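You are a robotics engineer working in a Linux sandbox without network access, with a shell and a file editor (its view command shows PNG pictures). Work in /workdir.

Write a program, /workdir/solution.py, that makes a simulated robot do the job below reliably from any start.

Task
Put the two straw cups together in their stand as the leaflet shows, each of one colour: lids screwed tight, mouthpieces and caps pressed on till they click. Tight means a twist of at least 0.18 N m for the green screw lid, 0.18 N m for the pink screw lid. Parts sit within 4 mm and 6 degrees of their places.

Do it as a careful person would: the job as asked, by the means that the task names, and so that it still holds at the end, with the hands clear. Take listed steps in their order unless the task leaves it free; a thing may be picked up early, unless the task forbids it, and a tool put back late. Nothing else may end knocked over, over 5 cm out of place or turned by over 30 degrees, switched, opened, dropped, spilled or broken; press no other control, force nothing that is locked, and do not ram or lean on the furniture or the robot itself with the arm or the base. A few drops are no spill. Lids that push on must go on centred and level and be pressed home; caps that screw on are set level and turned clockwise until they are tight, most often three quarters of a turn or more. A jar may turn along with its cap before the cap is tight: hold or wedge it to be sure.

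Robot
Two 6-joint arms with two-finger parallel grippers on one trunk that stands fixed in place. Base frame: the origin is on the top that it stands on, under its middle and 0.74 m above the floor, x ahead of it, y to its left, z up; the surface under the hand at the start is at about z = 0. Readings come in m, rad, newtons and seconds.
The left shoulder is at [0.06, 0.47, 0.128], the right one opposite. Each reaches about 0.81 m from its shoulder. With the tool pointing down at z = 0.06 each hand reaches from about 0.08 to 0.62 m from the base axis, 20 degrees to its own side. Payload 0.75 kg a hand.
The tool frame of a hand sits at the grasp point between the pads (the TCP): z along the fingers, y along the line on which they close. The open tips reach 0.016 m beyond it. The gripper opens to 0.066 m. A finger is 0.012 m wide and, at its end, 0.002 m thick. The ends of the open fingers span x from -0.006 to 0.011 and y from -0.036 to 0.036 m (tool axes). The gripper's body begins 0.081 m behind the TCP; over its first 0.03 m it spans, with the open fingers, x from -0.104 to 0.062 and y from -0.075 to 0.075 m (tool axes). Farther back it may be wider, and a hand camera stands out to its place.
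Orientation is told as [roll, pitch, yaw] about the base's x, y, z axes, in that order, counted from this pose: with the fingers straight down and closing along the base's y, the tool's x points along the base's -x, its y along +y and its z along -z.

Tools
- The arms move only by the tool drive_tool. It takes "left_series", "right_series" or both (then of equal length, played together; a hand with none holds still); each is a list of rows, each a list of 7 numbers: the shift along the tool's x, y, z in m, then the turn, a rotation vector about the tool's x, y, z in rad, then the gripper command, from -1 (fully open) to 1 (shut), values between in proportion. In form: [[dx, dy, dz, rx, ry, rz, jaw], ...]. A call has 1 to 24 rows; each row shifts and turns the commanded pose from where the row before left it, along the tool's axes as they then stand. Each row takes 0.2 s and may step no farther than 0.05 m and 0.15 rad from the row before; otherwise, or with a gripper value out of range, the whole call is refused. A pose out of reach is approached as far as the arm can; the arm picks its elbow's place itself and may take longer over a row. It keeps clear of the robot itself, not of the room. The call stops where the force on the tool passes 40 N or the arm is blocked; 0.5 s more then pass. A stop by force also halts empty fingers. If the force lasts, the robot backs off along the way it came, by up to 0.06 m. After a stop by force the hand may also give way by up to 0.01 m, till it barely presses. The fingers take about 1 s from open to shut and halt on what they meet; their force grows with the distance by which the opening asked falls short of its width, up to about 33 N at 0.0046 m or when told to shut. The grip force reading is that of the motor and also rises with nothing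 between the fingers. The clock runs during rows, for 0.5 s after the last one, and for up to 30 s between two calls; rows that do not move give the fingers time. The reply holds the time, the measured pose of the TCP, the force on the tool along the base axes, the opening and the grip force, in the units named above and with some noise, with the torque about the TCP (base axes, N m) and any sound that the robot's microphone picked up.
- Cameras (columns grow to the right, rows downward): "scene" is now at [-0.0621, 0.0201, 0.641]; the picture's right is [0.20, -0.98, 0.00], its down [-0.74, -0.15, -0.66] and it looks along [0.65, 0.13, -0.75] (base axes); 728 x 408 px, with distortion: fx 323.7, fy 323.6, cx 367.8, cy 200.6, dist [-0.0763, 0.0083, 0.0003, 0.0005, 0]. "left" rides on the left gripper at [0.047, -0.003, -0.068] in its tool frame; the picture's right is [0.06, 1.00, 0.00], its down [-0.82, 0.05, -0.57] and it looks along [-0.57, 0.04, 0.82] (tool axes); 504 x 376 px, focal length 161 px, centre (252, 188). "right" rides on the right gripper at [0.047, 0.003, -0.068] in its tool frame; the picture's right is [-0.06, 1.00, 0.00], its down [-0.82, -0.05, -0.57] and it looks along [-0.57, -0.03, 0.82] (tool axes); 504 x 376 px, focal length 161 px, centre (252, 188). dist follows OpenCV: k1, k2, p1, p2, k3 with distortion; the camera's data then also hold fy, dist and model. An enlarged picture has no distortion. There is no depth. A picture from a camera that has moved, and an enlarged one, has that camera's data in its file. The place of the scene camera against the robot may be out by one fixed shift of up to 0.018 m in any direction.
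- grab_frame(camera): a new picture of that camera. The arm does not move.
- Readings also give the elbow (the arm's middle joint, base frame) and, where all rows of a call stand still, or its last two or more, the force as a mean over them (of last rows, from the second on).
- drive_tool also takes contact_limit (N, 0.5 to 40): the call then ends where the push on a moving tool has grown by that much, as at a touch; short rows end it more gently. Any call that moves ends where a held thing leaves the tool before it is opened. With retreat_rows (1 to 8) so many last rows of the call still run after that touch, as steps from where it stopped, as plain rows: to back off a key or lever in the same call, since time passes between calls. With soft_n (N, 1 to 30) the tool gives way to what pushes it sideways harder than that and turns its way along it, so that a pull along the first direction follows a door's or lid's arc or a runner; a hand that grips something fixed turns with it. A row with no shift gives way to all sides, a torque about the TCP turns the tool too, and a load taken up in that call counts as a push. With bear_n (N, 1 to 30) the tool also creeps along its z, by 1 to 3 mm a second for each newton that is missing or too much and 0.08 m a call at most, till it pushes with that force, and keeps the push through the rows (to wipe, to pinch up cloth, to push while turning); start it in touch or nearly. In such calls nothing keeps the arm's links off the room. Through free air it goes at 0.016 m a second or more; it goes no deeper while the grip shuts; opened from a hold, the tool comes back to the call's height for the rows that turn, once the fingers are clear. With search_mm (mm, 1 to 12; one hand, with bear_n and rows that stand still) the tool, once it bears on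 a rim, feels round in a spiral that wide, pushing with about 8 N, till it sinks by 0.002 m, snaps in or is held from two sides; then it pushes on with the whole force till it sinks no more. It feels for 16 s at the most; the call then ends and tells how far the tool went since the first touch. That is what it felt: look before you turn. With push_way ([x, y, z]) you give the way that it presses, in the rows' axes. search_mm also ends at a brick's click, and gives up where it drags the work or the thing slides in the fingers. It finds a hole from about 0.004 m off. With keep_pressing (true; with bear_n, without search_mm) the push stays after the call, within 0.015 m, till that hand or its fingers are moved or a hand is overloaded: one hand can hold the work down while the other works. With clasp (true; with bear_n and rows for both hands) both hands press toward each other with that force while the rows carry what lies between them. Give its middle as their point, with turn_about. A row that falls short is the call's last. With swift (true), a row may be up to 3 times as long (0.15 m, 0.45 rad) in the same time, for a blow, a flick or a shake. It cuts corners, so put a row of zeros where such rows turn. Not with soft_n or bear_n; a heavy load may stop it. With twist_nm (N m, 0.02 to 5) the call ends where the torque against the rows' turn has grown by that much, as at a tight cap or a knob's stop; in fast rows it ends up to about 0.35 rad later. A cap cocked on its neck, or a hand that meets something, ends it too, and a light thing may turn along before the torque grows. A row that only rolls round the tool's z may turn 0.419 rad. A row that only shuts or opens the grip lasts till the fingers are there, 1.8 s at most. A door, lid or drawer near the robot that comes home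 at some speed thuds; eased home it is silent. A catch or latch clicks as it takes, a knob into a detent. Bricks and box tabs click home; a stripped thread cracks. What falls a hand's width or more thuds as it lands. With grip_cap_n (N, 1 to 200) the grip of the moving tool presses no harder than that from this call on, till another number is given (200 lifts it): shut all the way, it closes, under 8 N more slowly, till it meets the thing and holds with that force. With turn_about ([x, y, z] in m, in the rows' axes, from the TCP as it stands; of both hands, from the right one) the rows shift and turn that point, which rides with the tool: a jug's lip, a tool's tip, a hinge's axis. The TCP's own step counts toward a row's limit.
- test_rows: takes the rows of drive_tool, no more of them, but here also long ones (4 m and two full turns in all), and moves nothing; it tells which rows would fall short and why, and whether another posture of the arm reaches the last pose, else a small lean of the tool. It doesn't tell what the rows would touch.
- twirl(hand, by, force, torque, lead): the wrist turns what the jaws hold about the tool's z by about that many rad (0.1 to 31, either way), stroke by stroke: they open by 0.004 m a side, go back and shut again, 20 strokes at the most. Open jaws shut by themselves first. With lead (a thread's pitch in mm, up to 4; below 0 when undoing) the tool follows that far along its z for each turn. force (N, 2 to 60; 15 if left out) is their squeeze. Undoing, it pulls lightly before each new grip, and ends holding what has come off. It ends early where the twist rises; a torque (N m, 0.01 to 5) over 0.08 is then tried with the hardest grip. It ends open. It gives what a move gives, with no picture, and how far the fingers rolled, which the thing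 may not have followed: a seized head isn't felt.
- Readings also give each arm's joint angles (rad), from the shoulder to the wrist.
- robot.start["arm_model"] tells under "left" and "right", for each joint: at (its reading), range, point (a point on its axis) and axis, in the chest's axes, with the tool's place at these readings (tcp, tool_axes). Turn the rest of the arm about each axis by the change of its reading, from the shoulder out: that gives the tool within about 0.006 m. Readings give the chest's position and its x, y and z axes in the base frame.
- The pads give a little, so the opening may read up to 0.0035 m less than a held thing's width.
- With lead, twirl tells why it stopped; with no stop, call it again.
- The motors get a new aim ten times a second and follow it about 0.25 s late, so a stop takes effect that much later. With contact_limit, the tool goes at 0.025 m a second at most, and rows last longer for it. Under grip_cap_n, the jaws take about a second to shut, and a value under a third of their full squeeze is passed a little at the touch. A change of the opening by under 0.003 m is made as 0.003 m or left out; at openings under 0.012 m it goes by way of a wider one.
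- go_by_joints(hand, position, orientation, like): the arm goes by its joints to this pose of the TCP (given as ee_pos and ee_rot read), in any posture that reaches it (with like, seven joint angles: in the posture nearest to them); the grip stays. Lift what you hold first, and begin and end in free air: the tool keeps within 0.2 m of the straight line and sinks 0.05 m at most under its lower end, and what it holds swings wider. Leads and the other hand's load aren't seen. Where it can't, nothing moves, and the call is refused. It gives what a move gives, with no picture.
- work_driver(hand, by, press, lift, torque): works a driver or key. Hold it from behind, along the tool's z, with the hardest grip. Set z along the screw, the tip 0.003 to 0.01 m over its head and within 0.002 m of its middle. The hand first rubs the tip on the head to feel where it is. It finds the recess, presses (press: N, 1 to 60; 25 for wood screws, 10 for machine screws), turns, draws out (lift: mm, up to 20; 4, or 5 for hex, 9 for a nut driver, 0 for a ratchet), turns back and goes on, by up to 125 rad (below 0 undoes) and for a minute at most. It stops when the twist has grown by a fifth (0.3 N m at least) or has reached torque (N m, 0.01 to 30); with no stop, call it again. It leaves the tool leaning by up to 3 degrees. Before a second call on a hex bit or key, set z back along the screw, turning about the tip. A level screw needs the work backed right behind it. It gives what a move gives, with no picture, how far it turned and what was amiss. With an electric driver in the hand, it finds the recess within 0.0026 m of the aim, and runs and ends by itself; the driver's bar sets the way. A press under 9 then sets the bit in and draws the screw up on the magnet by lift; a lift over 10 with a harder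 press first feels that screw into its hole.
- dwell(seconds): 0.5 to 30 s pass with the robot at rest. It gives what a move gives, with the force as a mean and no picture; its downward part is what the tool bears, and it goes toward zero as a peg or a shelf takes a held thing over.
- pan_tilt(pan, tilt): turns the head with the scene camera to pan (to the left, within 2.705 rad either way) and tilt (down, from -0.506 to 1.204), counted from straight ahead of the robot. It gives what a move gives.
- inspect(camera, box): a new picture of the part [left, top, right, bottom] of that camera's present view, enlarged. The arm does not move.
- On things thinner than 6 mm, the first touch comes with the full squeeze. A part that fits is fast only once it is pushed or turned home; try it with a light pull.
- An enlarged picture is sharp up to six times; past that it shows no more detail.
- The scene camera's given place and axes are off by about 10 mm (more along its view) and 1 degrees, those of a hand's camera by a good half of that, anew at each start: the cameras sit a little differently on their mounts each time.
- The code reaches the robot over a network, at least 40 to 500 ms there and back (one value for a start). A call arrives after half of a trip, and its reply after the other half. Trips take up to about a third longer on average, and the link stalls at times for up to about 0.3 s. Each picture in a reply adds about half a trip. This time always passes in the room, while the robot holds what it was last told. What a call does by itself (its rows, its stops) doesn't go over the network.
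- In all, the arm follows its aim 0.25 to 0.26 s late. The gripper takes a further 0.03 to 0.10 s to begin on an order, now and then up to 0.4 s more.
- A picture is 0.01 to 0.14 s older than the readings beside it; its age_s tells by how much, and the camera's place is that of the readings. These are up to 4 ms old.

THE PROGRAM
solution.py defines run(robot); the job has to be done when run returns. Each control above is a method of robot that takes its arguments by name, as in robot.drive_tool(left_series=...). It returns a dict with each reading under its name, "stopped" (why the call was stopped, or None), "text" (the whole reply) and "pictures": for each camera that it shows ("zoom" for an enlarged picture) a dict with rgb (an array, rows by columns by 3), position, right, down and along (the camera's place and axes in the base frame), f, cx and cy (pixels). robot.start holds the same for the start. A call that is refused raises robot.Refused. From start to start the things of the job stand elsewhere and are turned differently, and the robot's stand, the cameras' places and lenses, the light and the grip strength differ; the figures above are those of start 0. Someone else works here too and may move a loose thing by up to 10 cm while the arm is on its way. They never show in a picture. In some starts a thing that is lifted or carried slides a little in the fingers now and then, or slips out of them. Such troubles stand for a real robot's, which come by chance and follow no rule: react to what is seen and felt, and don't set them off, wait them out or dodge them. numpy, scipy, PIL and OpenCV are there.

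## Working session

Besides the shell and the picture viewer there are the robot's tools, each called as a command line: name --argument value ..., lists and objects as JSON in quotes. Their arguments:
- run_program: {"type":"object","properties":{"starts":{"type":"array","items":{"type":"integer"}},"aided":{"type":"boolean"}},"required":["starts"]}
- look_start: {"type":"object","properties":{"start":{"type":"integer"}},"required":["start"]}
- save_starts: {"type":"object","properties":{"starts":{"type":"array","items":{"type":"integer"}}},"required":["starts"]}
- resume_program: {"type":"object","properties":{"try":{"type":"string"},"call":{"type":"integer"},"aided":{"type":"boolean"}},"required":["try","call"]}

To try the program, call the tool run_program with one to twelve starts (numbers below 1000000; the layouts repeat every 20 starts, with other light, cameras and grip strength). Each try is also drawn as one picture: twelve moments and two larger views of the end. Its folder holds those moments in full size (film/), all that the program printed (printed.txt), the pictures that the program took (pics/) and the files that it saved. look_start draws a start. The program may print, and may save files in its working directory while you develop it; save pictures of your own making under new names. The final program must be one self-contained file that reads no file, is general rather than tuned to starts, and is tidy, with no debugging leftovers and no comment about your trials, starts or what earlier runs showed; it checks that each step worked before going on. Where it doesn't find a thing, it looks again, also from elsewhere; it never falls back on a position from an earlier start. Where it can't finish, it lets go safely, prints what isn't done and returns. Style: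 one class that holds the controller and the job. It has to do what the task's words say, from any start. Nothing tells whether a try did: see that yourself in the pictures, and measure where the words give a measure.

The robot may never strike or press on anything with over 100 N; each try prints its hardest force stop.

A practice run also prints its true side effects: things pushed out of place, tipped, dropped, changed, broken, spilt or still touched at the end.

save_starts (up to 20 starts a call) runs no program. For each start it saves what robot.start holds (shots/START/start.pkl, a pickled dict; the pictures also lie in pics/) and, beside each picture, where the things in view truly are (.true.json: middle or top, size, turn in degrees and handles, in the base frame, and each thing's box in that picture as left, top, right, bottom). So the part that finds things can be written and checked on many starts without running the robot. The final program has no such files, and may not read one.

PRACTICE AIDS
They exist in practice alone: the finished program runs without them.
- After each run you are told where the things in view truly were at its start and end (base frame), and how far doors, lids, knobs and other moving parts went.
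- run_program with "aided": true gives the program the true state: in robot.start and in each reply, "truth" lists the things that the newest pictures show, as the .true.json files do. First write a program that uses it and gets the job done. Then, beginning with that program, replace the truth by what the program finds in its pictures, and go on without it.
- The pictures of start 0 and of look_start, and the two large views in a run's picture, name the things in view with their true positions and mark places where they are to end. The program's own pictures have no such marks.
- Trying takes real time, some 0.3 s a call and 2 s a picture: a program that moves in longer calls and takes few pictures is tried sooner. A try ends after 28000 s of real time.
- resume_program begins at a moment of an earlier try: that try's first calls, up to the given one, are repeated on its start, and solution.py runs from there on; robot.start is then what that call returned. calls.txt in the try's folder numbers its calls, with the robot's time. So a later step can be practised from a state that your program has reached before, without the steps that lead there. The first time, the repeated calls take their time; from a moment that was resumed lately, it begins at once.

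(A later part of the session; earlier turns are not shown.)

```bash
cd /workdir; mkdir -p tools; cat > tools/mont.py <<'E'
import sys,cv2,numpy as np
def mont(ims,cols,out,w=None):
    ims=[cv2.imread(i) if isinstance(i,str) else i for i in ims]
    if w: ims=[cv2.resize(i,(w,int(i.shape[0]*w/i.shape[1])),interpolation=cv2.INTER_AREA) for i in ims]
    H=max(i.shape[0] for i in ims);W=max(i.shape[1] for i in ims)
    rows=(len(ims)+cols-1)//cols
    m=np.zeros((rows*H,cols*W,3),np.uint8)
    for k,i in enumerate(ims):
        r,c=divmod(k,cols); m[r*H:r*H+i.shape[0],c*W:c*W+i.shape[1]]=i
    cv2.imwrite(out,m)
if __name__=='__main__':
    mont(sys.argv[4:],int(sys.argv[2]),sys.argv[1],int(sys.argv[3]) or None)
E
P=runs/002_start0/pics; python3 tools/mont.py pics/a.png 3 640 $P/00[2-9]_zoom.png $P/010_zoom.png; python3 tools/mont.py pics/b.png 2 0 $P/01[1-6]_zoom.png; head -c 1500 runs/002_start0/printed.txt
```

```text
[{'name': 'green cup', 'centre': [0.324, 0.402, 0.055], 'size': [0.06, 0.06, 0.092], 'yaw': 107.0, 'tilt': 0, 'foot_top_z': [0.009, 0.101]}, {'name': 'green handle ring', 'centre': [0.45, 0.418, 0.016], 'size': [0.121, 0.065, 0.047], 'yaw': -69.0, 'tilt': 53, 'foot_top_z': [-0.024, 0.056]}, {'name': 'green valve straw', 'centre': [0.193, 0.188, 0.021], 'size': [0.05, 0.05, 0.114], 'yaw': -86.0, 'tilt': 81, 'foot_top_z': [-0.017, 0.059]}, {'name': 'pink cup', 'centre': [0.184, 0.047, 0.055], 'size': [0.06, 0.06, 0.092], 'yaw': 169.0, 'tilt': 0, 'foot_top_z': [0.009, 0.101]}, {'name': 'pink handle ring', 'centre': [0.388, -0.235, 0.039], 'size': [0.121, 0.065, 0.047], 'yaw': -90.0, 'tilt': 0, 'foot_top_z': [0.015, 0.062]}, {'name': 'pink valve straw', 'centre': [0.455, -0.158, 0.021], 'size': [0.05, 0.05, 0.114], 'yaw': -55.0, 'tilt': 81, 'foot_top_z': [-0.022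, 0.064]}, {'name': 'green screw lid', 'centre': [0.101, 0.323, 0.014], 'size': [0.06, 0.06, 0.027], 'yaw': -161.0, 'tilt': 0, 'foot_top_z': [0.0, 0.027]}, {'name': 'green mouthpiece', 'centre': [0.189, -0.052, 0.017], 'size': [0.017, 0.017, 0.038], 'yaw': -89.0, 'tilt': 90, 'foot_top_z': [0.007, 0.028]}, {'name': 'green dust cap', 'centre': [0.265, 0.249, 0.031], 'size': [0.045, 0.045, 0.056], 'yaw': 163.0, 'tilt': 90, 'foot_top_z': [0.005, 0.058]}, {'name': 'pink screw lid', 'centre': [0.225, -0.24, 0.023], 'size': [0.06, 0.06, 0.027], 'yaw': -90.0, 'tilt': 0, 'foot_top_z': [0.009, 0.036]}, {'name': 'pink mouthpiece', 'c
```

View /workdir/pics/a.png

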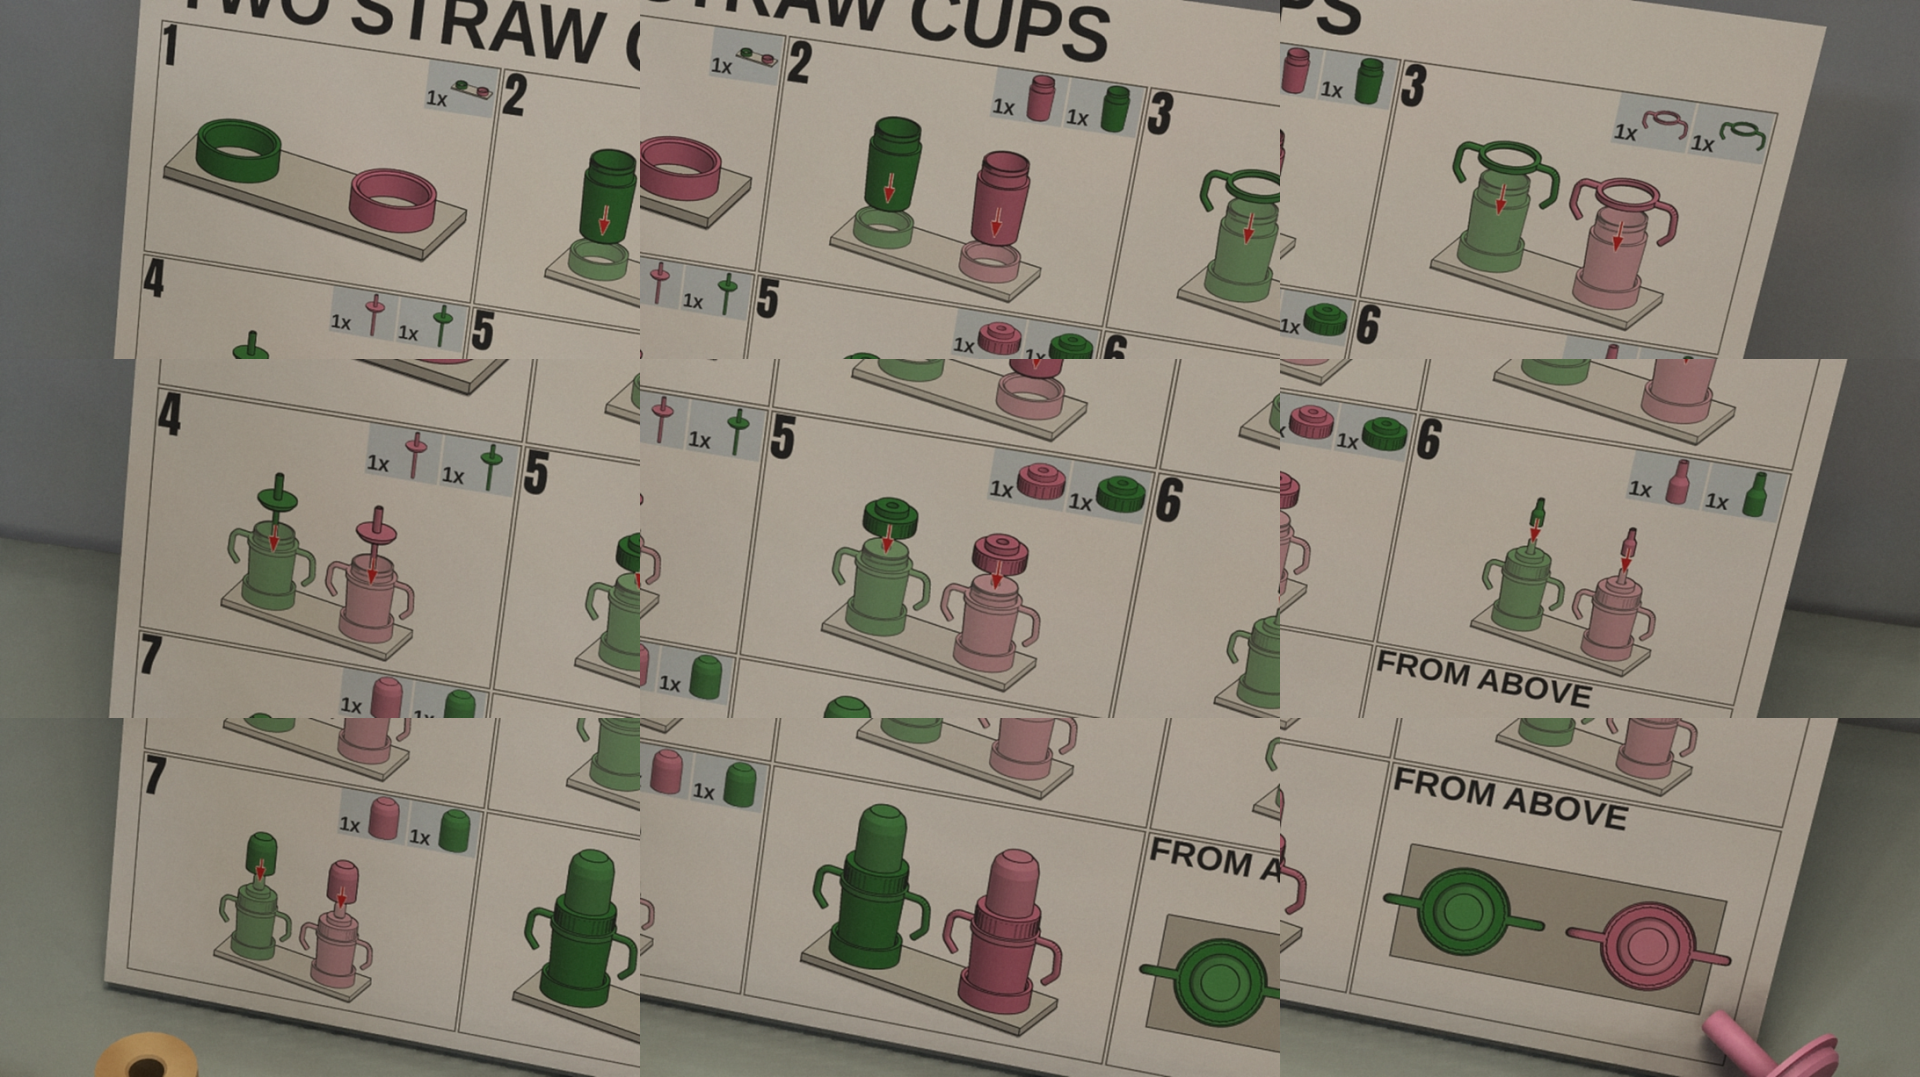

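View /workdir/pics/b.png

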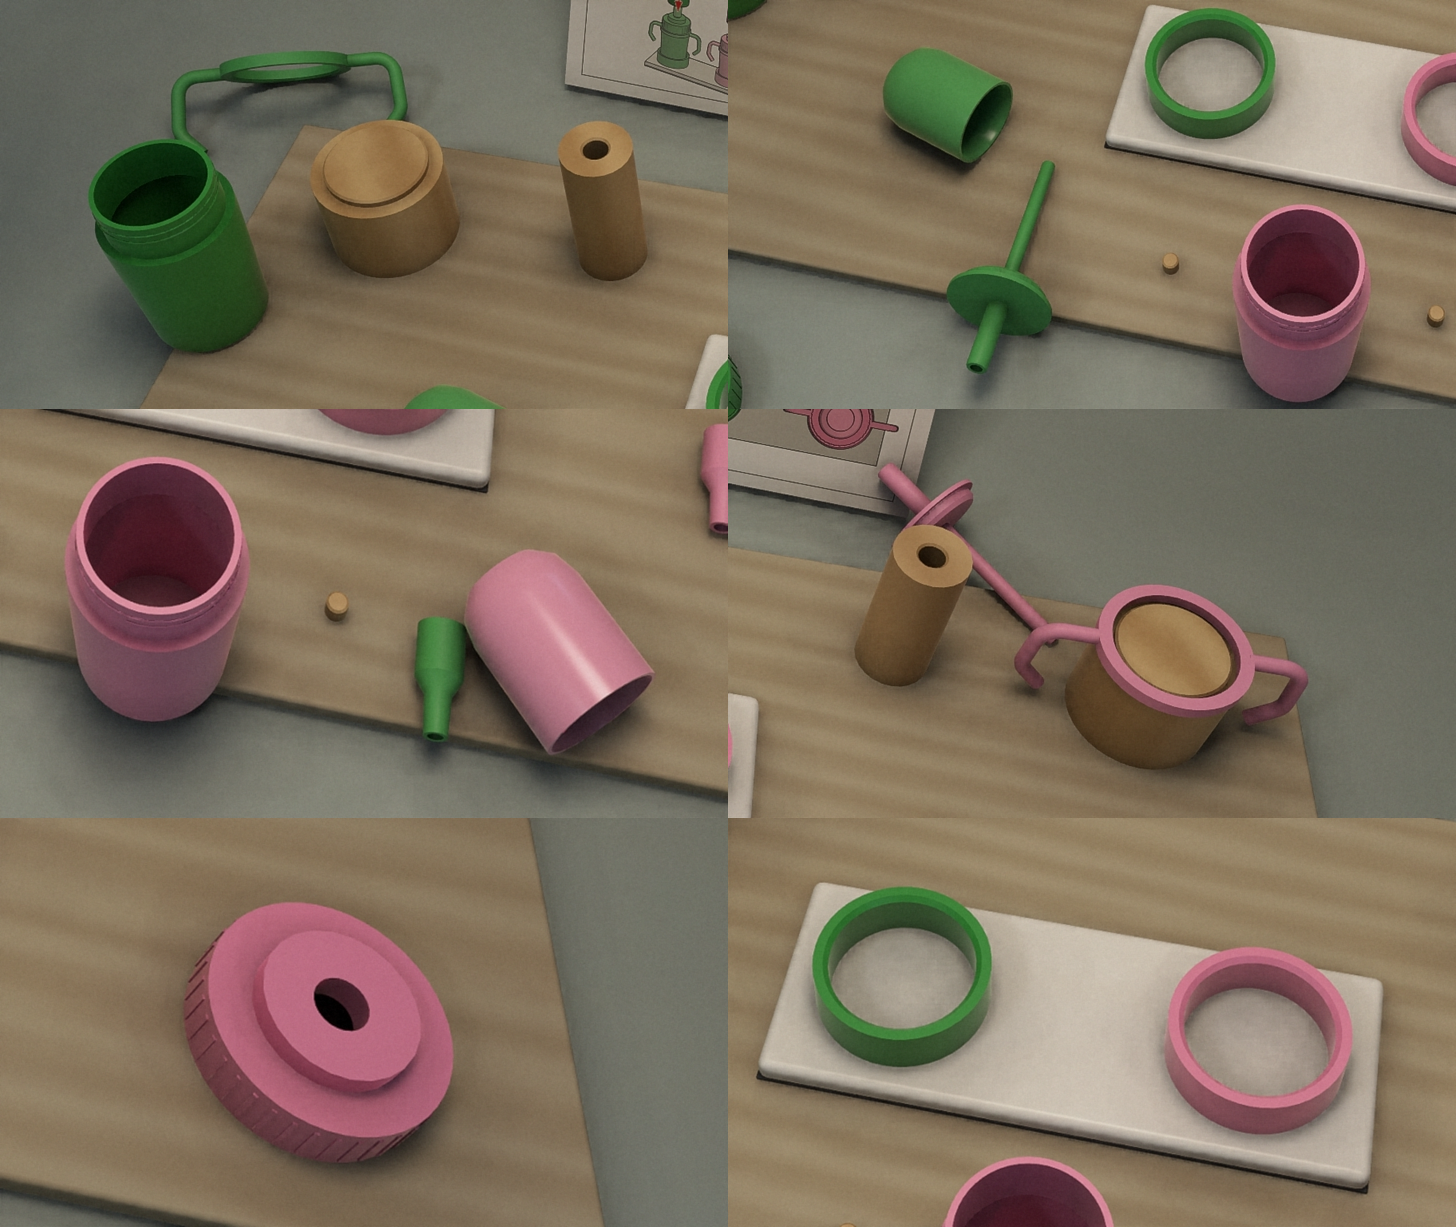

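View /workdir/runs/002_start0/film.png

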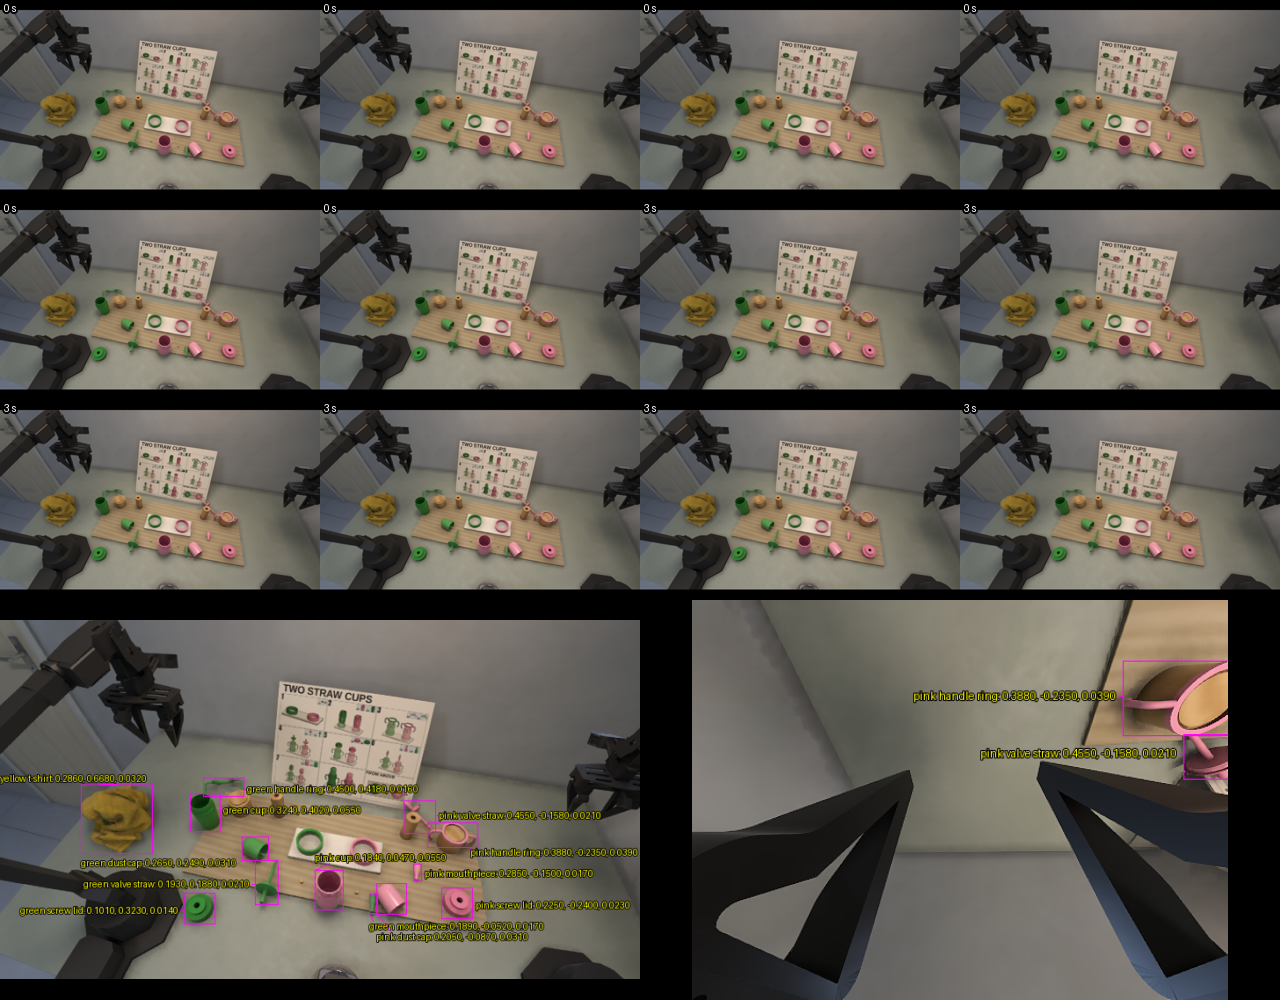

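```bash
cd /workdir; cat > solution.py <<'E'
import pickle, time, os, numpy as np
def show(tag,r,t,h='left'):
    print(tag,'real %.2f'%(time.time()-t),'t',r.get('time'),r.get(h+'_ee_pos'),r.get(h+'_ee_rot'),'F',r.get(h+'_contact_force'),'T',r.get(h+'_torque'),r.get(h+'_finger_gap'),r.get(h+'_grasp_force'),r['stopped'],list(r['pictures']))
def run(robot):
    print(os.cpu_count())
    t=time.time(); a=np.random.rand(1000,1000); a@a; print('mm',time.time()-t)
    t=time.time(); s=0
    for i in range(3000000): s+=i
    print('loop',time.time()-t)
    def d(tag,rows,**k):
        t=time.time(); r=robot.drive_tool(left_series=rows,**k); show(tag,r,t); return r
    Z=[0,0,0,0,0,0,-1]
    r=d('zero',[Z]); print(r['text']); print(r.keys())
    d('zero',[Z]); r=d('zero',[Z]*10); print(r['text'])
    d('x+50',[[-0.01,0,0,0,0,0,-1]]*5); d('zero',[Z]);d('zero',[Z])
    d('x-50',[[0.01,0,0,0,0,0,-1]]*5); d('zero',[Z])
    d('y-200',[[0,-0.04,0,0,0,0,-1]]*5); d('zero',[Z])
    for i in range(6): d('y+1',[[0,0.001,0,0,0,0,-1]])
    for i in range(6): d('z-1',[[0,0,0.001,0,0,0,-1]])
    for i in range(8): d('z+1',[[0,0,-0.001,0,0,0,-1]])
    for i in range(6): d('x+1',[[-0.001,0,0,0,0,0,-1]])
    d('24 rows',[[0,0.002,0,0,0,0,-1]]*24)
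    for j in [-0.5,0,0.5,0.8,1,-1]:
        d('jaw%.1f'%j,[[0,0,0,0,0,0,j]])
        t=time.time(); r=robot.grab_frame(camera='left'); show('grab',r,t)
    t=time.time(); r=robot.go_by_joints(hand='left',position=[0.3,0.3,0.2],orientation=[1.0,0,0]); show('gbj',r,t); print(r['text'])
    d('zero',[Z])
    t=time.time(); r=robot.pan_tilt(pan=0,tilt=1.0); show('pan',r,t); print(r['text'])
    t=time.time(); r=robot.grab_frame(camera='scene'); show('grab',r,t); print(r['text'])
    t=time.time(); r=robot.dwell(seconds=10); show('dwell',r,t)
    t=time.time(); r=robot.test_rows(left_series=[[0,0,0.9,0,0,0,-1]]); print(r['text'],time.time()-t)
    t=time.time(); r=robot.inspect(camera='left',box=[0,0,504,376]); show('insp',r,t); print(r['text'],{k:(v.shape if k=='rgb' else v) for k,v in r['pictures']['zoom'].items()})
    t=time.time(); r=robot.inspect(camera='left',box=[150,50,350,250]); show('insp',r,t); print(r['text'],{k:(v.shape if k=='rgb' else v) for k,v in r['pictures']['zoom'].items()})
    t=time.time(); r=robot.inspect(camera='scene',box=[0,0,728,408]); show('insp',r,t); print(r['text'],{k:(v.shape if k=='rgb' else v) for k,v in r['pictures']['zoom'].items()})
E
```

```text
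(no output)
```

run_program --starts '[0]'

```text
start 0: the program ran to its end; ended at 62 s after 58 calls; force stops 0; side effects: none; picture: runs/003_start0/film.png
truly, at the start (base frame, m): green cup middle [0.324, 0.402, 0.055], turned 107.0 degrees; green handle ring middle [0.45, 0.418, 0.016], turned -69.0 degrees; green valve straw middle [0.193, 0.188, 0.021], turned -86.0 degrees; pink cup middle [0.184, 0.047, 0.055], turned 169.0 degrees; pink handle ring middle [0.388, -0.235, 0.039], turned -90.0 degrees; pink valve straw middle [0.455, -0.158, 0.021], turned -55.0 degrees; green screw lid middle [0.101, 0.323, 0.014], turned -161.0 degrees; green mouthpiece middle [0.189, -0.052, 0.017], turned -89.0 degrees; green dust cap middle [0.265, 0.249, 0.031], turned 163.0 degrees; pink screw lid middle [0.225, -0.24, 0.023], turned -90.0 degrees; pink mouthpiece middle [0.285, -0.15, 0.017], turned -94.0 degrees; pink dust cap middle [0.205, -0.087, 0.031], turned 131.0 degrees; yellow t-shirt middle [0.286, 0.668, 0.032], its own corners (two of the hem, then the upper outer ends) [[0.29, 0.589, 0.001], [0.282, 0.661, 0.001], [0.384, 0.717, 0.001], [0.209, 0.613, 0.001]], the middle of its top edge [0.309, 0.752, 0.005], 21% lying open
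truly, at the end (base frame, m): green cup middle [0.324, 0.402, 0.055], turned 107.0 degrees; green handle ring middle [0.45, 0.418, 0.016], turned -69.0 degrees; green valve straw middle [0.193, 0.188, 0.021], turned -86.0 degrees; pink cup middle [0.184, 0.047, 0.055], turned 169.0 degrees; pink handle ring middle [0.388, -0.235, 0.039], turned -90.0 degrees; pink valve straw middle [0.455, -0.158, 0.021], turned -55.0 degrees; green screw lid middle [0.101, 0.323, 0.014], turned -161.0 degrees; green mouthpiece middle [0.189, -0.052, 0.017], turned -89.0 degrees; green dust cap middle [0.265, 0.249, 0.031], turned 163.0 degrees; pink screw lid middle [0.225, -0.24, 0.023], turned -90.0 degrees; pink mouthpiece middle [0.285, -0.15, 0.017], turned -94.0 degrees; pink dust cap middle [0.205, -0.087, 0.031], turned 131.0 degrees; white cup stand middle [0.31, 0.05, 0.024], turned -90.0 degrees; straw cup board middle [0.31, 0.05, 0.044], turned -90.0 degrees; straw cup leaflet middle [0.59, 0.072, 0.133], turned -93.0 degrees; yellow t-shirt middle [0.286, 0.668, 0.032], its own corners (two of the hem, then the upper outer ends) [[0.29, 0.589, 0.001], [0.282, 0.661, 0.001], [0.384, 0.717, 0.001], [0.209, 0.613, 0.001]], the middle of its top edge [0.309, 0.752, 0.005], 21% lying open
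l 0.51 t 49.6 [0.3006, 0.2999, 0.1977] [0.997, 0.007, 0.0] F [-0.3, 0.3, 1.1] T [-0.17, -0.02, -0.11] 0.0654 0.0 None []
pan real 0.92 t 50.8 [0.3005, 0.3, 0.1976] [0.998, 0.008, 0.0] F [-0.4, 0.0, 1.1] T [-0.2, 0.0, -0.07] 0.0654 0.1 None []
time: 50.8
left_ee_pos: [0.3005, 0.3, 0.1976]
left_ee_rot: [0.998, 0.008, 0.0]
left_contact_force: [-0.4, 0.0, 1.1]
left_torque: [-0.2, 0.0, -0.07]
left_finger_gap: 0.0654
left_grasp_force: 0.1
left_joint angles: [0.951, 0.25, 0.0, 1.655, -0.581, 2.061, 0.894]
left_elbow: [0.1371, 0.3631, 0.404]
right_ee_pos: [0.395, -0.4691, 0.203]
right_ee_rot: [0.005, 0.014, 0.002]
right_contact_force: [-0.4, -0.2, 0.6]
right_torque: [0.0, 0.02, -0.02]
right_finger_gap: 0.066
right_grasp_force: 0.1
right_joint angles: [0.0, -0.068, 0.0, 1.733, 0.005, 1.489, -0.002]
right_elbow: [0.0989, -0.4701, 0.431]
chest position: [-0.0002, -0.0, 0.128]
chest axes: [[1.0, 0.0, 0.0], [0.0, 1.0, 0.0], [0.0, 0.0, 1.0]]
head pan, tilt: [0.0, 1.0]
grab real 0.93 t None None None F None T None None None None ['scene']
taken
dwell real 6.11 t 61.6 [0.3, 0.3002, 0.197] [1.004, 0.01, 0.0] F [-0.3, 1.1, 1.5] T [-0.08, 0.0, -0.03] 0.0654 0.1 None []
left hand would fall short: row 1 (row 1: joint 2 at its end (1 is at the shoulder); short by 0.124 m and 0.0 rad; no clear posture reaches the last pose from here) 0.34745287895202637
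insp real 0.48 t None None None F None T None None None None ['zoom']
1.00 times; it has an f, cx and cy of its own {'position': array([0.2529, 0.2416, 0.2314]), 'right': array([-0.0501,  0.5374,  0.8418]), 'down': array([ 0.8205, -0.4584,  0.3416]), 'along': array([ 0.5694,  0.7078, -0.418 ]), 'f': 161.3, 'cx': 252.0, 'cy': 188.0, 'age_s': 0.053, 'rgb': (376, 504, 3)}
insp real 0.63 t None None None F None T None None None None ['zoom']
1.88 times; it has an f, cx and cy of its own {'position': array([0.2529, 0.2416, 0.2314]), 'right': array([-0.0501,  0.5373,  0.8418]), 'down': array([ 0.8205, -0.4584,  0.3415]), 'along': array([ 0.5694,  0.7078, -0.4179]), 'f': 303.2, 'cx': 255.8, 'cy': 259.4, 'age_s': 0.046, 'rgb': (376, 504, 3)}
insp real 0.66 t None None None F None T None None None None ['zoom']
0.87 times; it has an f, cx and cy of its own {'position': array([-7.250e-02, -1.000e-04,  6.268e-01]), 'right': array([-6.e-04, -1.e+00,  0.e+00]), 'down': array([-8.417e-01,  5.000e-04, -5.399e-01]), 'along': array([ 5.399e-01, -3.000e-04, -8.417e-01]), 'f': 281.9, 'cx': 369.5, 'cy': 201.0, 'age_s': 0.023, 'rgb': (409, 728, 3)}
```

```bash
cd /workdir; cat runs/003*/printed.txt | cut -c1-420 | grep -v '^right_'
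```

```text
2
mm 0.055556297302246094
loop 0.09360027313232422
zero real 0.58 t 0.9 [0.3209, 0.4242, 0.2993] [0.0, 0.011, 0.002] F [-0.3, -0.6, -1.5] T [0.01, -0.18, 0.01] 0.066 0.1 None []
time: 0.9
left_ee_pos: [0.3209, 0.4242, 0.2993]
left_ee_rot: [0.0, 0.011, 0.002]
left_contact_force: [-0.3, -0.6, -1.5]
left_mean force: [-0.83, -0.44, -1.5]
left_torque: [0.01, -0.18, 0.01]
left_finger_gap: 0.066
left_grasp_force: 0.1
left_joint angles: [0.173, -0.279, 0.0, 1.628, 0.002, 1.803, 0.175]
left_elbow: [0.035, 0.474, 0.433]
left joints allow a turn about the tool's z of: [3.142, -2.793]
chest position: [-0.0002, -0.0, 0.128]
chest axes: [[1.0, 0.0, 0.0], [0.0, 1.0, 0.0], [0.0, 0.0, 1.0]]
head pan, tilt: [0.202, 0.85]
dict_keys(['stopped', 'text', 'time', 'left_ee_pos', 'left_ee_rot', 'left_contact_force', 'left_mean force', 'left_torque', 'left_finger_gap', 'left_grasp_force', 'left_joint angles', 'left_elbow', 'right_ee_pos', 'right_ee_rot', 'right_contact_force', 'right_mean force', 'right_torque', 'right_finger_gap', 'right_grasp_force', 'right_joint angles', 'right_elbow', "left joints allow a turn about the tool's z of", 'ch
zero real 0.48 t 1.7 [0.3209, 0.4242, 0.2993] [0.0, 0.011, 0.002] F [-1.6, 0.0, -1.7] T [0.02, -0.12, 0.01] 0.066 0.1 None []
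zero real 1.41 t 4.3 [0.3209, 0.4243, 0.2994] [0.0, 0.011, 0.002] F [-1.2, -0.1, -0.5] T [0.02, -0.17, 0.03] 0.066 0.0 None []
time: 4.3
left_ee_pos: [0.3209, 0.4243, 0.2994]
left_ee_rot: [0.0, 0.011, 0.002]
left_contact_force: [-1.2, -0.1, -0.5]
left_mean force: [-0.88, -0.25, -1.37]
left_torque: [0.02, -0.17, 0.03]
left_finger_gap: 0.066
left_grasp_force: 0.0
left_joint angles: [0.171, -0.279, 0.0, 1.628, 0.002, 1.805, 0.175]
left_elbow: [0.035, 0.474, 0.433]
left joints allow a turn about the tool's z of: [3.142, -2.793]
chest position: [-0.0002, -0.0, 0.128]
chest axes: [[1.0, 0.0, 0.0], [0.0, 1.0, 0.0], [0.0, 0.0, 1.0]]
head pan, tilt: [0.202, 0.85]
x+50 real 0.97 t 6.0 [0.3682, 0.4245, 0.2977] [0.002, 0.019, 0.003] F [-4.4, 0.7, -2.7] T [0.05, 0.14, 0.04] 0.066 0.0 None []
zero real 0.67 t 6.8 [0.3684, 0.4245, 0.2979] [0.0, 0.019, 0.003] F [-3.9, -0.7, -2.7] T [0.06, 0.12, 0.01] 0.066 0.1 None []
zero real 0.49 t 7.6 [0.3685, 0.4245, 0.298] [0.0, 0.017, 0.004] F [-3.7, 1.1, -2.4] T [0.06, 0.13, 0.02] 0.066 0.0 None []
x-50 real 0.99 t 9.2 [0.3243, 0.4248, 0.2984] [0.0, 0.012, 0.003] F [4.1, -0.4, 2.0] T [-0.02, -0.12, -0.01] 0.066 0.1 None []
zero real 0.49 t 10.0 [0.3241, 0.4249, 0.2984] [0.0, 0.014, 0.004] F [5.2, -0.2, 2.3] T [-0.06, -0.08, -0.01] 0.066 0.1 None []
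y-200 real 0.96 t 11.6 [0.3212, 0.225, 0.2974] [0.009, 0.007, 0.0] F [-3.5, 2.6, -4.6] T [-0.1, -0.17, -0.01] 0.066 0.0 None []
zero real 0.64 t 12.4 [0.3218, 0.2247, 0.2974] [0.009, 0.005, 0.002] F [-3.6, 3.3, -4.4] T [-0.18, -0.17, -0.03] 0.066 0.1 None []
y+1 real 0.47 t 13.2 [0.3218, 0.2246, 0.2974] [0.007, 0.005, 0.002] F [-1.0, 2.6, -1.7] T [-0.12, -0.11, 0.0] 0.066 0.1 None []
y+1 real 0.46 t 14.0 [0.3218, 0.2246, 0.2974] [0.009, 0.005, 0.002] F [-0.6, 0.2, 0.3] T [-0.05, -0.11, 0.04] 0.066 0.1 None []
y+1 real 0.47 t 14.8 [0.3218, 0.2247, 0.2974] [0.009, 0.007, 0.002] F [2.4, -1.4, 1.7] T [-0.04, -0.05, 0.02] 0.066 0.2 None []
y+1 real 0.46 t 15.6 [0.322, 0.2254, 0.2969] [0.009, 0.007, 0.002] F [2.5, -2.8, 1.9] T [-0.07, -0.05, 0.01] 0.066 0.1 None []
y+1 real 0.47 t 16.4 [0.3228, 0.2267, 0.2961] [0.012, 0.01, 0.002] F [4.4, -4.1, 3.3] T [-0.02, 0.0, 0.03] 0.066 0.0 None []
y+1 real 0.47 t 17.3 [0.3235, 0.2276, 0.2959] [0.012, 0.01, 0.002] F [3.9, -4.7, 2.2] T [-0.06, -0.03, 0.03] 0.066 0.1 None []
z-1 real 0.64 t 18.1 [0.3229, 0.2281, 0.2944] [0.016, 0.014, 0.002] F [4.7, -4.0, 3.4] T [0.1, 0.14, 0.04] 0.066 0.1 None []
z-1 real 0.47 t 18.9 [0.3229, 0.2282, 0.2935] [0.016, 0.016, 0.002] F [4.7, -3.4, 4.4] T [0.15, 0.09, 0.01] 0.066 0.1 None []
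z-1 real 0.48 t 19.7 [0.3229, 0.2287, 0.2924] [0.017, 0.017, 0.003] F [4.7, -4.1, 4.0] T [0.13, 0.14, 0.06] 0.066 0.0 None []
z-1 real 0.50 t 20.5 [0.3231, 0.2283, 0.2909] [0.017, 0.017, 0.002] F [3.5, -4.7, 2.8] T [0.12, 0.17, 0.04] 0.066 0.1 None []
z-1 real 0.48 t 21.3 [0.3233, 0.228, 0.29] [0.017, 0.016, 0.002] F [4.7, -4.7, 3.9] T [0.15, 0.17, 0.03] 0.066 0.1 None []
z-1 real 0.50 t 22.1 [0.323, 0.2284, 0.2878] [0.019, 0.018, 0.002] F [5.2, -4.1, 3.0] T [0.18, 0.14, 0.02] 0.066 0.2 None []
z+1 real 0.47 t 22.9 [0.323, 0.2284, 0.2879] [0.019, 0.018, 0.002] F [3.2, -4.0, 0.7] T [0.0, 0.04, 0.02] 0.066 0.0 None []
z+1 real 0.68 t 23.7 [0.323, 0.2284, 0.288] [0.019, 0.018, 0.002] F [1.4, 0.0, -2.4] T [-0.14, -0.13, 0.01] 0.066 0.1 None []
z+1 real 0.49 t 24.5 [0.3225, 0.2289, 0.2888] [0.019, 0.019, 0.002] F [-0.6, 0.5, -3.2] T [-0.12, -0.16, 0.02] 0.066 0.1 None []
z+1 real 0.49 t 25.3 [0.3222, 0.2293, 0.2899] [0.019, 0.018, 0.002] F [0.0, -0.2, -3.1] T [-0.09, -0.16, 0.02] 0.066 0.0 None []
z+1 real 0.49 t 26.1 [0.3221, 0.2293, 0.2915] [0.019, 0.018, 0.002] F [-0.2, 0.2, -3.0] T [-0.12, -0.15, -0.04] 0.066 0.1 None []
z+1 real 0.49 t 26.9 [0.3222, 0.229, 0.2926] [0.017, 0.016, 0.002] F [-0.7, 0.5, -3.4] T [-0.15, -0.15, -0.01] 0.066 0.1 None []
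z+1 real 0.50 t 27.8 [0.3222, 0.2289, 0.2948] [0.014, 0.014, 0.002] F [-2.4, 2.3, -4.1] T [-0.13, -0.14, -0.02] 0.066 0.0 None []
z+1 real 0.51 t 28.6 [0.3223, 0.2289, 0.2966] [0.014, 0.012, 0.001] F [-2.2, 1.1, -3.6] T [-0.18, -0.15, 0.02] 0.066 0.1 None []
x+1 real 0.66 t 29.4 [0.3225, 0.229, 0.2977] [0.012, 0.01, 0.002] F [-2.5, 2.3, -3.9] T [-0.06, -0.12, 0.03] 0.066 0.1 None []
x+1 real 0.49 t 30.2 [0.3226, 0.2292, 0.2978] [0.012, 0.01, 0.002] F [-1.4, 1.2, -2.2] T [-0.02, -0.1, 0.0] 0.066 0.1 None []
x+1 real 0.49 t 31.0 [0.3235, 0.2302, 0.2979] [0.012, 0.01, 0.003] F [-1.8, 2.9, -4.3] T [-0.05, -0.11, 0.01] 0.066 0.0 None []
x+1 real 0.49 t 31.8 [0.3247, 0.23, 0.2993] [0.009, 0.007, 0.004] F [-4.6, 2.5, -4.7] T [-0.11, -0.16, 0.01] 0.066 0.2 None []
x+1 real 0.48 t 32.6 [0.3251, 0.2303, 0.2991] [0.009, 0.007, 0.004] F [-4.7, 3.0, -4.5] T [-0.07, -0.1, -0.02] 0.066 0.1 None []
x+1 real 0.48 t 33.4 [0.3253, 0.2306, 0.2992] [0.009, 0.007, 0.004] F [-3.6, 3.9, -3.9] T [-0.04, -0.09, 0.0] 0.066 0.1 None []
24 rows real 3.05 t 38.9 [0.3291, 0.2761, 0.2975] [0.014, 0.019, 0.002] F [4.6, -3.2, 4.0] T [0.12, 0.14, -0.01] 0.066 0.1 None []
jaw-0.5 real 0.78 t 39.9 [0.329, 0.2762, 0.2975] [0.014, 0.019, 0.002] F [3.7, -2.8, 3.5] T [0.01, 0.12, -0.02] 0.0501 0.0 None []
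grab real 0.73 t None None None F None T None None None None ['left']
jaw0.0 real 0.71 t 41.1 [0.3289, 0.2763, 0.2975] [0.014, 0.019, 0.002] F [4.1, -3.2, 2.9] T [0.04, 0.13, -0.02] 0.033 0.0 None []
grab real 0.55 t None None None F None T None None None None ['left']
jaw0.5 real 0.64 t 42.2 [0.3289, 0.2764, 0.2975] [0.014, 0.017, 0.002] F [4.8, -3.2, 2.7] T [0.05, 0.13, -0.01] 0.0171 0.1 None []
grab real 0.48 t None None None F None T None None None None ['left']
jaw0.8 real 0.63 t 43.4 [0.3288, 0.2764, 0.2975] [0.014, 0.017, 0.002] F [5.1, -2.9, 2.9] T [0.05, 0.11, 0.02] 0.006 0.0 None []
grab real 0.45 t None None None F None T None None None None ['left']
jaw1.0 real 0.64 t 44.6 [0.3287, 0.2765, 0.2975] [0.014, 0.017, 0.002] F [4.6, -3.7, 2.7] T [0.06, 0.13, 0.0] 0.0 25.8 None []
grab real 0.60 t None None None F None T None None None None ['left']
jaw-1.0 real 1.37 t 47.2 [0.3287, 0.2766, 0.2977] [0.016, 0.017, 0.002] F [-2.2, 1.6, -1.8] T [-0.17, -0.15, -0.01] 0.0654 0.0 None []
grab real 0.47 t None None None F None T None None None None ['left']
gbj real 0.97 t 48.8 [0.3004, 0.2996, 0.1977] [0.991, 0.009, 0.0] F [-0.1, -0.1, 0.3] T [-0.2, -0.02, -0.06] 0.0654 0.1 None []
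time: 48.8
left_ee_pos: [0.3004, 0.2996, 0.1977]
left_ee_rot: [0.991, 0.009, 0.0]
left_contact_force: [-0.1, -0.1, 0.3]
left_torque: [-0.2, -0.02, -0.06]
left_finger_gap: 0.0654
left_grasp_force: 0.1
left_joint angles: [0.951, 0.248, 0.0, 1.653, -0.578, 2.059, 0.894]
left_elbow: [0.1359, 0.363, 0.404]
chest position: [-0.0002, -0.0, 0.128]
chest axes: [[1.0, 0.0, 0.0], [0.0, 1.0, 0.0], [0.0, 0.0, 1.0]]
head pan, tilt: [0.202, 0.85]
zero real 0.51 t 49.6 [0.3006, 0.2999, 0.1977] [0.997, 0.007, 0.0] F [-0.3, 0.3, 1.1] T [-0.17, -0.02, -0.11] 0.0654 0.0 None []
pan real 0.92 t 50.8 [0.3005, 0.3, 0.1976] [0.998, 0.008, 0.0] F [-0.4, 0.0, 1.1] T [-0.2, 0.0, -0.07] 0.0654 0.1 None []
time: 50.8
left_ee_pos: [0.3005, 0.3, 0.1976]
left_ee_rot: [0.998, 0.008, 0.0]
left_contact_force: [-0.4, 0.0, 1.1]
left_torque: [-0.2, 0.0, -0.07]
left_finger_gap: 0.0654
left_grasp_force: 0.1
left_joint angles: [0.951, 0.25, 0.0, 1.655, -0.581, 2.061, 0.894]
left_elbow: [0.1371, 0.3631, 0.404]
chest position: [-0.0002, -0.0, 0.128]
chest axes: [[1.0, 0.0, 0.0], [0.0, 1.0, 0.0], [0.0, 0.0, 1.0]]
head pan, tilt: [0.0, 1.0]
grab real 0.93 t None None None F None T None None None None ['scene']
taken
dwell real 6.11 t 61.6 [0.3, 0.3002, 0.197] [1.004, 0.01, 0.0] F [-0.3, 1.1, 1.5] T [-0.08, 0.0, -0.03] 0.0654 0.1 None []
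left hand would fall short: row 1 (row 1: joint 2 at its end (1 is at the shoulder); short by 0.124 m and 0.0 rad; no clear posture reaches the last pose from here) 0.34745287895202637
insp real 0.48 t None None None F None T None None None None ['zoom']
1.00 times; it has an f, cx and cy of its own {'position': array([0.2529, 0.2416, 0.2314]), 'right': array([-0.0501,  0.5374,  0.8418]), 'down': array([ 0.8205, -0.4584,  0.3416]), 'along': array([ 0.5694,  0.7078, -0.418 ]), 'f': 161.3, 'cx': 252.0, 'cy': 188.0, 'age_s': 0.053, 'rgb': (376, 504, 3)}
insp real 0.63 t None None None F None T None None None None ['zoom']
1.88 times; it has an f, cx and cy of its own {'position': array([0.2529, 0.2416, 0.2314]), 'right': array([-0.0501,  0.5373,  0.8418]), 'down': array([ 0.8205, -0.4584,  0.3415]), 'along': array([ 0.5694,  0.7078, -0.4179]), 'f': 303.2, 'cx': 255.8, 'cy': 259.4, 'age_s': 0.046, 'rgb': (376, 504, 3)}
insp real 0.66 t None None None F None T None None None None ['zoom']
0.87 times; it has an f, cx and cy of its own {'position': array([-7.250e-02, -1.000e-04,  6.268e-01]), 'right': array([-6.e-04, -1.e+00,  0.e+00]), 'down': array([-8.417e-01,  5.000e-04, -5.399e-01]), 'along': array([ 5.399e-01, -3.000e-04, -8.417e-01]), 'f': 281.9, 'cx': 369.5, 'cy': 201.0, 'age_s': 0.023, 'rgb': (409, 728, 3)}
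```

```bash
cd /workdir; df -h . /tmp | cat; ls runs/003*/pics | tr '\n' ' '
mkdir -p exp; cat > exp/base.py <<'E'
import pickle, time, numpy as np, cv2
from scipy.spatial.transform import Rotation as Rot
def Rz(a): c,s=np.cos(a),np.sin(a); return np.array([[c,-s,0],[s,c,0],[0,0,1.]])
def Ry(a): c,s=np.cos(a),np.sin(a); return np.array([[c,0,s],[0,1,0],[-s,0,c]])
def Rx(a): c,s=np.cos(a),np.sin(a); return np.array([[1,0,0],[0,c,-s],[0,s,c]])
SH={'left':np.array([.0598,.47,.128]),'right':np.array([.0598,-.47,.128])}
L1,L2,L3,A0=.30587,.3,.1997,.196
def pose(R,p):
    T=np.eye(4);T[:3,:3]=R;T[:3,3]=p;return T
def fk(h,q):
    R3=Rz(q[0])@Ry(q[1]+q[2]); R=R3@Rz(q[3])@Ry(q[4])@Rz(q[5])
    return pose(R,SH[h]+Rz(q[0])@Ry(q[1]+A0)[:,2]*L1+R3[:,2]*L2+R[:,2]*L3)
def ik(h,T):
    w=T[:3,3]-T[:3,2]*L3-SH[h]; q1=np.arctan2(w[1],w[0]); r=np.hypot(w[0],w[1]); d=np.linalg.norm(w)
    c=(d*d-L1*L1-L2*L2)/(2*L1*L2)
    if abs(c)>1: return None
    e=np.arccos(c); a=np.arctan2(r,w[2])-np.arctan2(L2*np.sin(e),L1+L2*c)
    q2=a-A0;q3=e+A0
    M=(Rz(q1)@Ry(q2+q3)).T@T[:3,:3]
    return np.array([q1,q2,q3,np.arctan2(M[1,2],M[0,2]),np.arccos(np.clip(M[2,2],-1,1)),np.arctan2(M[2,1],-M[2,0])])
def read(r,h): return pose(Rot.from_euler('xyz',r[h+'_ee_rot']).as_matrix()@np.diag([-1,1,-1.]),r[h+'_ee_pos'])
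def ok(q): return q is not None and -1.7<q[1]<1.15 and .45<q[2]<2.9 and abs(q[3])<2.6 and .3<q[4]<2.1 and abs(q[5])<2.95
class B:
    def __init__(s,robot):
        s.r=robot; s.last=robot.start; s.cmd={h:read(s.last,h) for h in SH}; s.jaw={h:-1 for h in SH}; s.log=[]
        s.scene=robot.start['pictures']['scene']
    def call(s,name,tag=None,**k):
        r=getattr(s.r,name)(**k)
        if 'left_ee_pos' in r: s.last=r
        e={a:b for a,b in r.items() if a!='pictures'}
        e['pics']={c:{**p,'rgb':cv2.imencode('.png',p['rgb'])[1]} for c,p in r['pictures'].items()}
        e.update(call=name,tag=tag,args=k,cmd={h:s.cmd[h].copy() for h in SH},last={a:b for a,b in s.last.items() if a not in('pictures','truth','text')})
        s.log.append(e); return r
    def save(s): pickle.dump(s.log,open('log.pkl','wb'))
    def path(s,h,Ts,tag=None,**k):
        for i in range(0,len(Ts),24):
            rows=[]
            for T in Ts[i:i+24]:
                D=np.linalg.inv(s.cmd[h])@T; s.cmd[h]=T
                rows.append([*map(float,D[:3,3]),*map(float,Rot.from_matrix(D[:3,:3]).as_rotvec()),s.jaw[h]])
            r=s.call('drive_tool',tag,**{h+'_series':rows},**k)
            if r['stopped']: print('STOP',r['stopped']); s.cmd[h]=read(r,h); break
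        return r
    def goq(s,h,q,tag=None,speed=1):
        q0=ik(h,s.cmd[h]); n=1
        while True:
            Ts=[fk(h,q0+(q-q0)*t) for t in np.linspace(0,1,n+1)]
            Ds=[np.linalg.inv(a)@b for a,b in zip(Ts,Ts[1:])]
            if all(np.linalg.norm(D[:3,3])<.048*speed and Rot.from_matrix(D[:3,:3]).magnitude()<.145*speed for D in Ds) and abs(q-q0).max()/n<.25: break
            n+=1
        return s.path(h,Ts[1:]+[Ts[-1]]*2,tag)
    def go(s,h,T,tag=None,speed=1): return s.goq(h,ik(h,T),tag,speed)
    def zoom(s,p,half,tag=None):
        c=s.scene; d=np.array(p)-c['position']; z=d@c['along']; x,y=d@c['right']/z,d@c['down']/z
        r2=x*x+y*y; k=1+c['dist'][0]*r2+c['dist'][1]*r2*r2
        u,v=c['cx']+c['f']*x*k,c['cy']+c['f']*y*k; w=max(c['f']*half/z,33)
        box=[int(max(u-w,0)),int(max(v-w,0)),int(min(u+w,728)),int(min(v+w,408))]
        if box[2]-box[0]<10 or box[3]-box[1]<10: return
        return s.call('inspect',tag,camera='scene',box=box)
DOWN=np.diag([-1,1,-1.])
E
cat exp/base.py - > solution.py <<'E'
def run(robot):
    b=B(robot); rng=np.random.default_rng(1)
    try:
        for h,sg in(('left',1),('right',-1)):
            T=b.cmd[h].copy();T[2,3]=max(T[2,3],.25)
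            if ok(ik(h,T)): b.go(h,T)
            b.go(h,pose(DOWN,[.28,sg*.56,.28]))
        b.call('pan_tilt',pan=0.05,tilt=1.0); r=b.call('grab_frame','full',camera='scene'); b.scene=r['pictures']['scene']
        truth={t['name']:t for t in r['truth']}
        for x in (100,280,460):
            for y in (100,220): b.call('inspect','tile',camera='scene',box=[x-20,y-10,x+210,y+120])
        for n,t in truth.items():
            if n.split()[0] in('green','pink'): b.zoom(t['centre'],.065,n)
        c=np.array(truth['white cup stand']['centre'])
        for d in [(0,.07,0),(0,-.07,0),(.078,.285,0),(.078,.18,.02),(.078,-.18,.02),(-.1,0,0)]: b.zoom(c+d,.065,'fixed')
        for h,sg in(('left',1),('right',-1)):
            b.go(h,pose(DOWN,[.28,sg*.25,.2]))
            for j in(-1,0,.8,-1):
                b.jaw[h]=j; b.path(h,[b.cmd[h]]); b.call('grab_frame',('fing',h),camera=h); b.call('inspect',('fingz',h),camera=h,box=[172,120,352,250])
            if h=='left':
                for a in(0,.8,1.57,2.4,-.8,-1.57):
                    b.go(h,pose(Rz(-1.0+a)@DOWN,[.3,.1,.17])); b.zoom([.3,.1,.27],.15,('grip',h)); b.call('grab_frame',('cal',h),camera=h)
            n=0; qs=[]
            while len(qs)<16:
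                p=np.array([rng.uniform(.15,.42),c[1]+sg*rng.uniform(-.1,.3),rng.uniform(.17,.24)])
                tilt=rng.uniform(0,1.3); az=rng.uniform(-3.14,3.14)
                R=Rz(az)@Ry(tilt)@Rz(rng.uniform(-3.14,3.14))@DOWN
                T=pose(R,p); q=ik(h,T)
                if not ok(q): continue
                d=c-p; d/=np.linalg.norm(d)
                box=np.array([[x,y,z] for x in(-.11,.065) for y in(-.08,.08) for z in(-.08,-.2)])@R.T+p
                if d@R@np.array([-.8,0,.6])<.7 or box[:,2].min()<.15 or box[:,0].max()>.48 or box[:,0].min()<.05: continue
                qs.append(q)
            q=ik(h,b.cmd[h])
            while qs:
                i=int(np.argmin([abs(x-q).max() for x in qs])); q=qs.pop(i)
                b.goq(h,q); b.call('grab_frame',('cal',h),camera=h); b.zoom((b.cmd[h]@[0,0,-.07,1])[:3],.14,('grip',h))
                if len(qs)%5==0:
                    for s in(1,-1):
                        b.goq(h,q+s*np.array([.04,-.03,-.03,.06,.06,.06])); b.goq(h,q,speed=.3); b.call('grab_frame',('cal',h),camera=h)
            b.go(h,pose(DOWN,[.28,sg*.3,.28]));b.go(h,pose(DOWN,[.28,sg*.56,.28]))
    finally: b.save()
E
```

```text
Filesystem      Size  Used Avail Use% Mounted on
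/dev/vda        252G  1.4G   80G   2% /
/dev/vda        252G  1.4G   80G   2% /
000_left.json 000_left.png 000_right.json 000_right.png 000_scene.json 000_scene.png 045_left.json 045_left.png 047_left.json 047_left.png 049_left.json 049_left.png 051_left.json 051_left.png 054_left.json 054_left.png 056_left.json 056_left.png 061_scene.json 061_scene.png 065_zoom.json 065_zoom.png 066_zoom.json 066_zoom.png 067_zoom.json 067_zoom.png 
```

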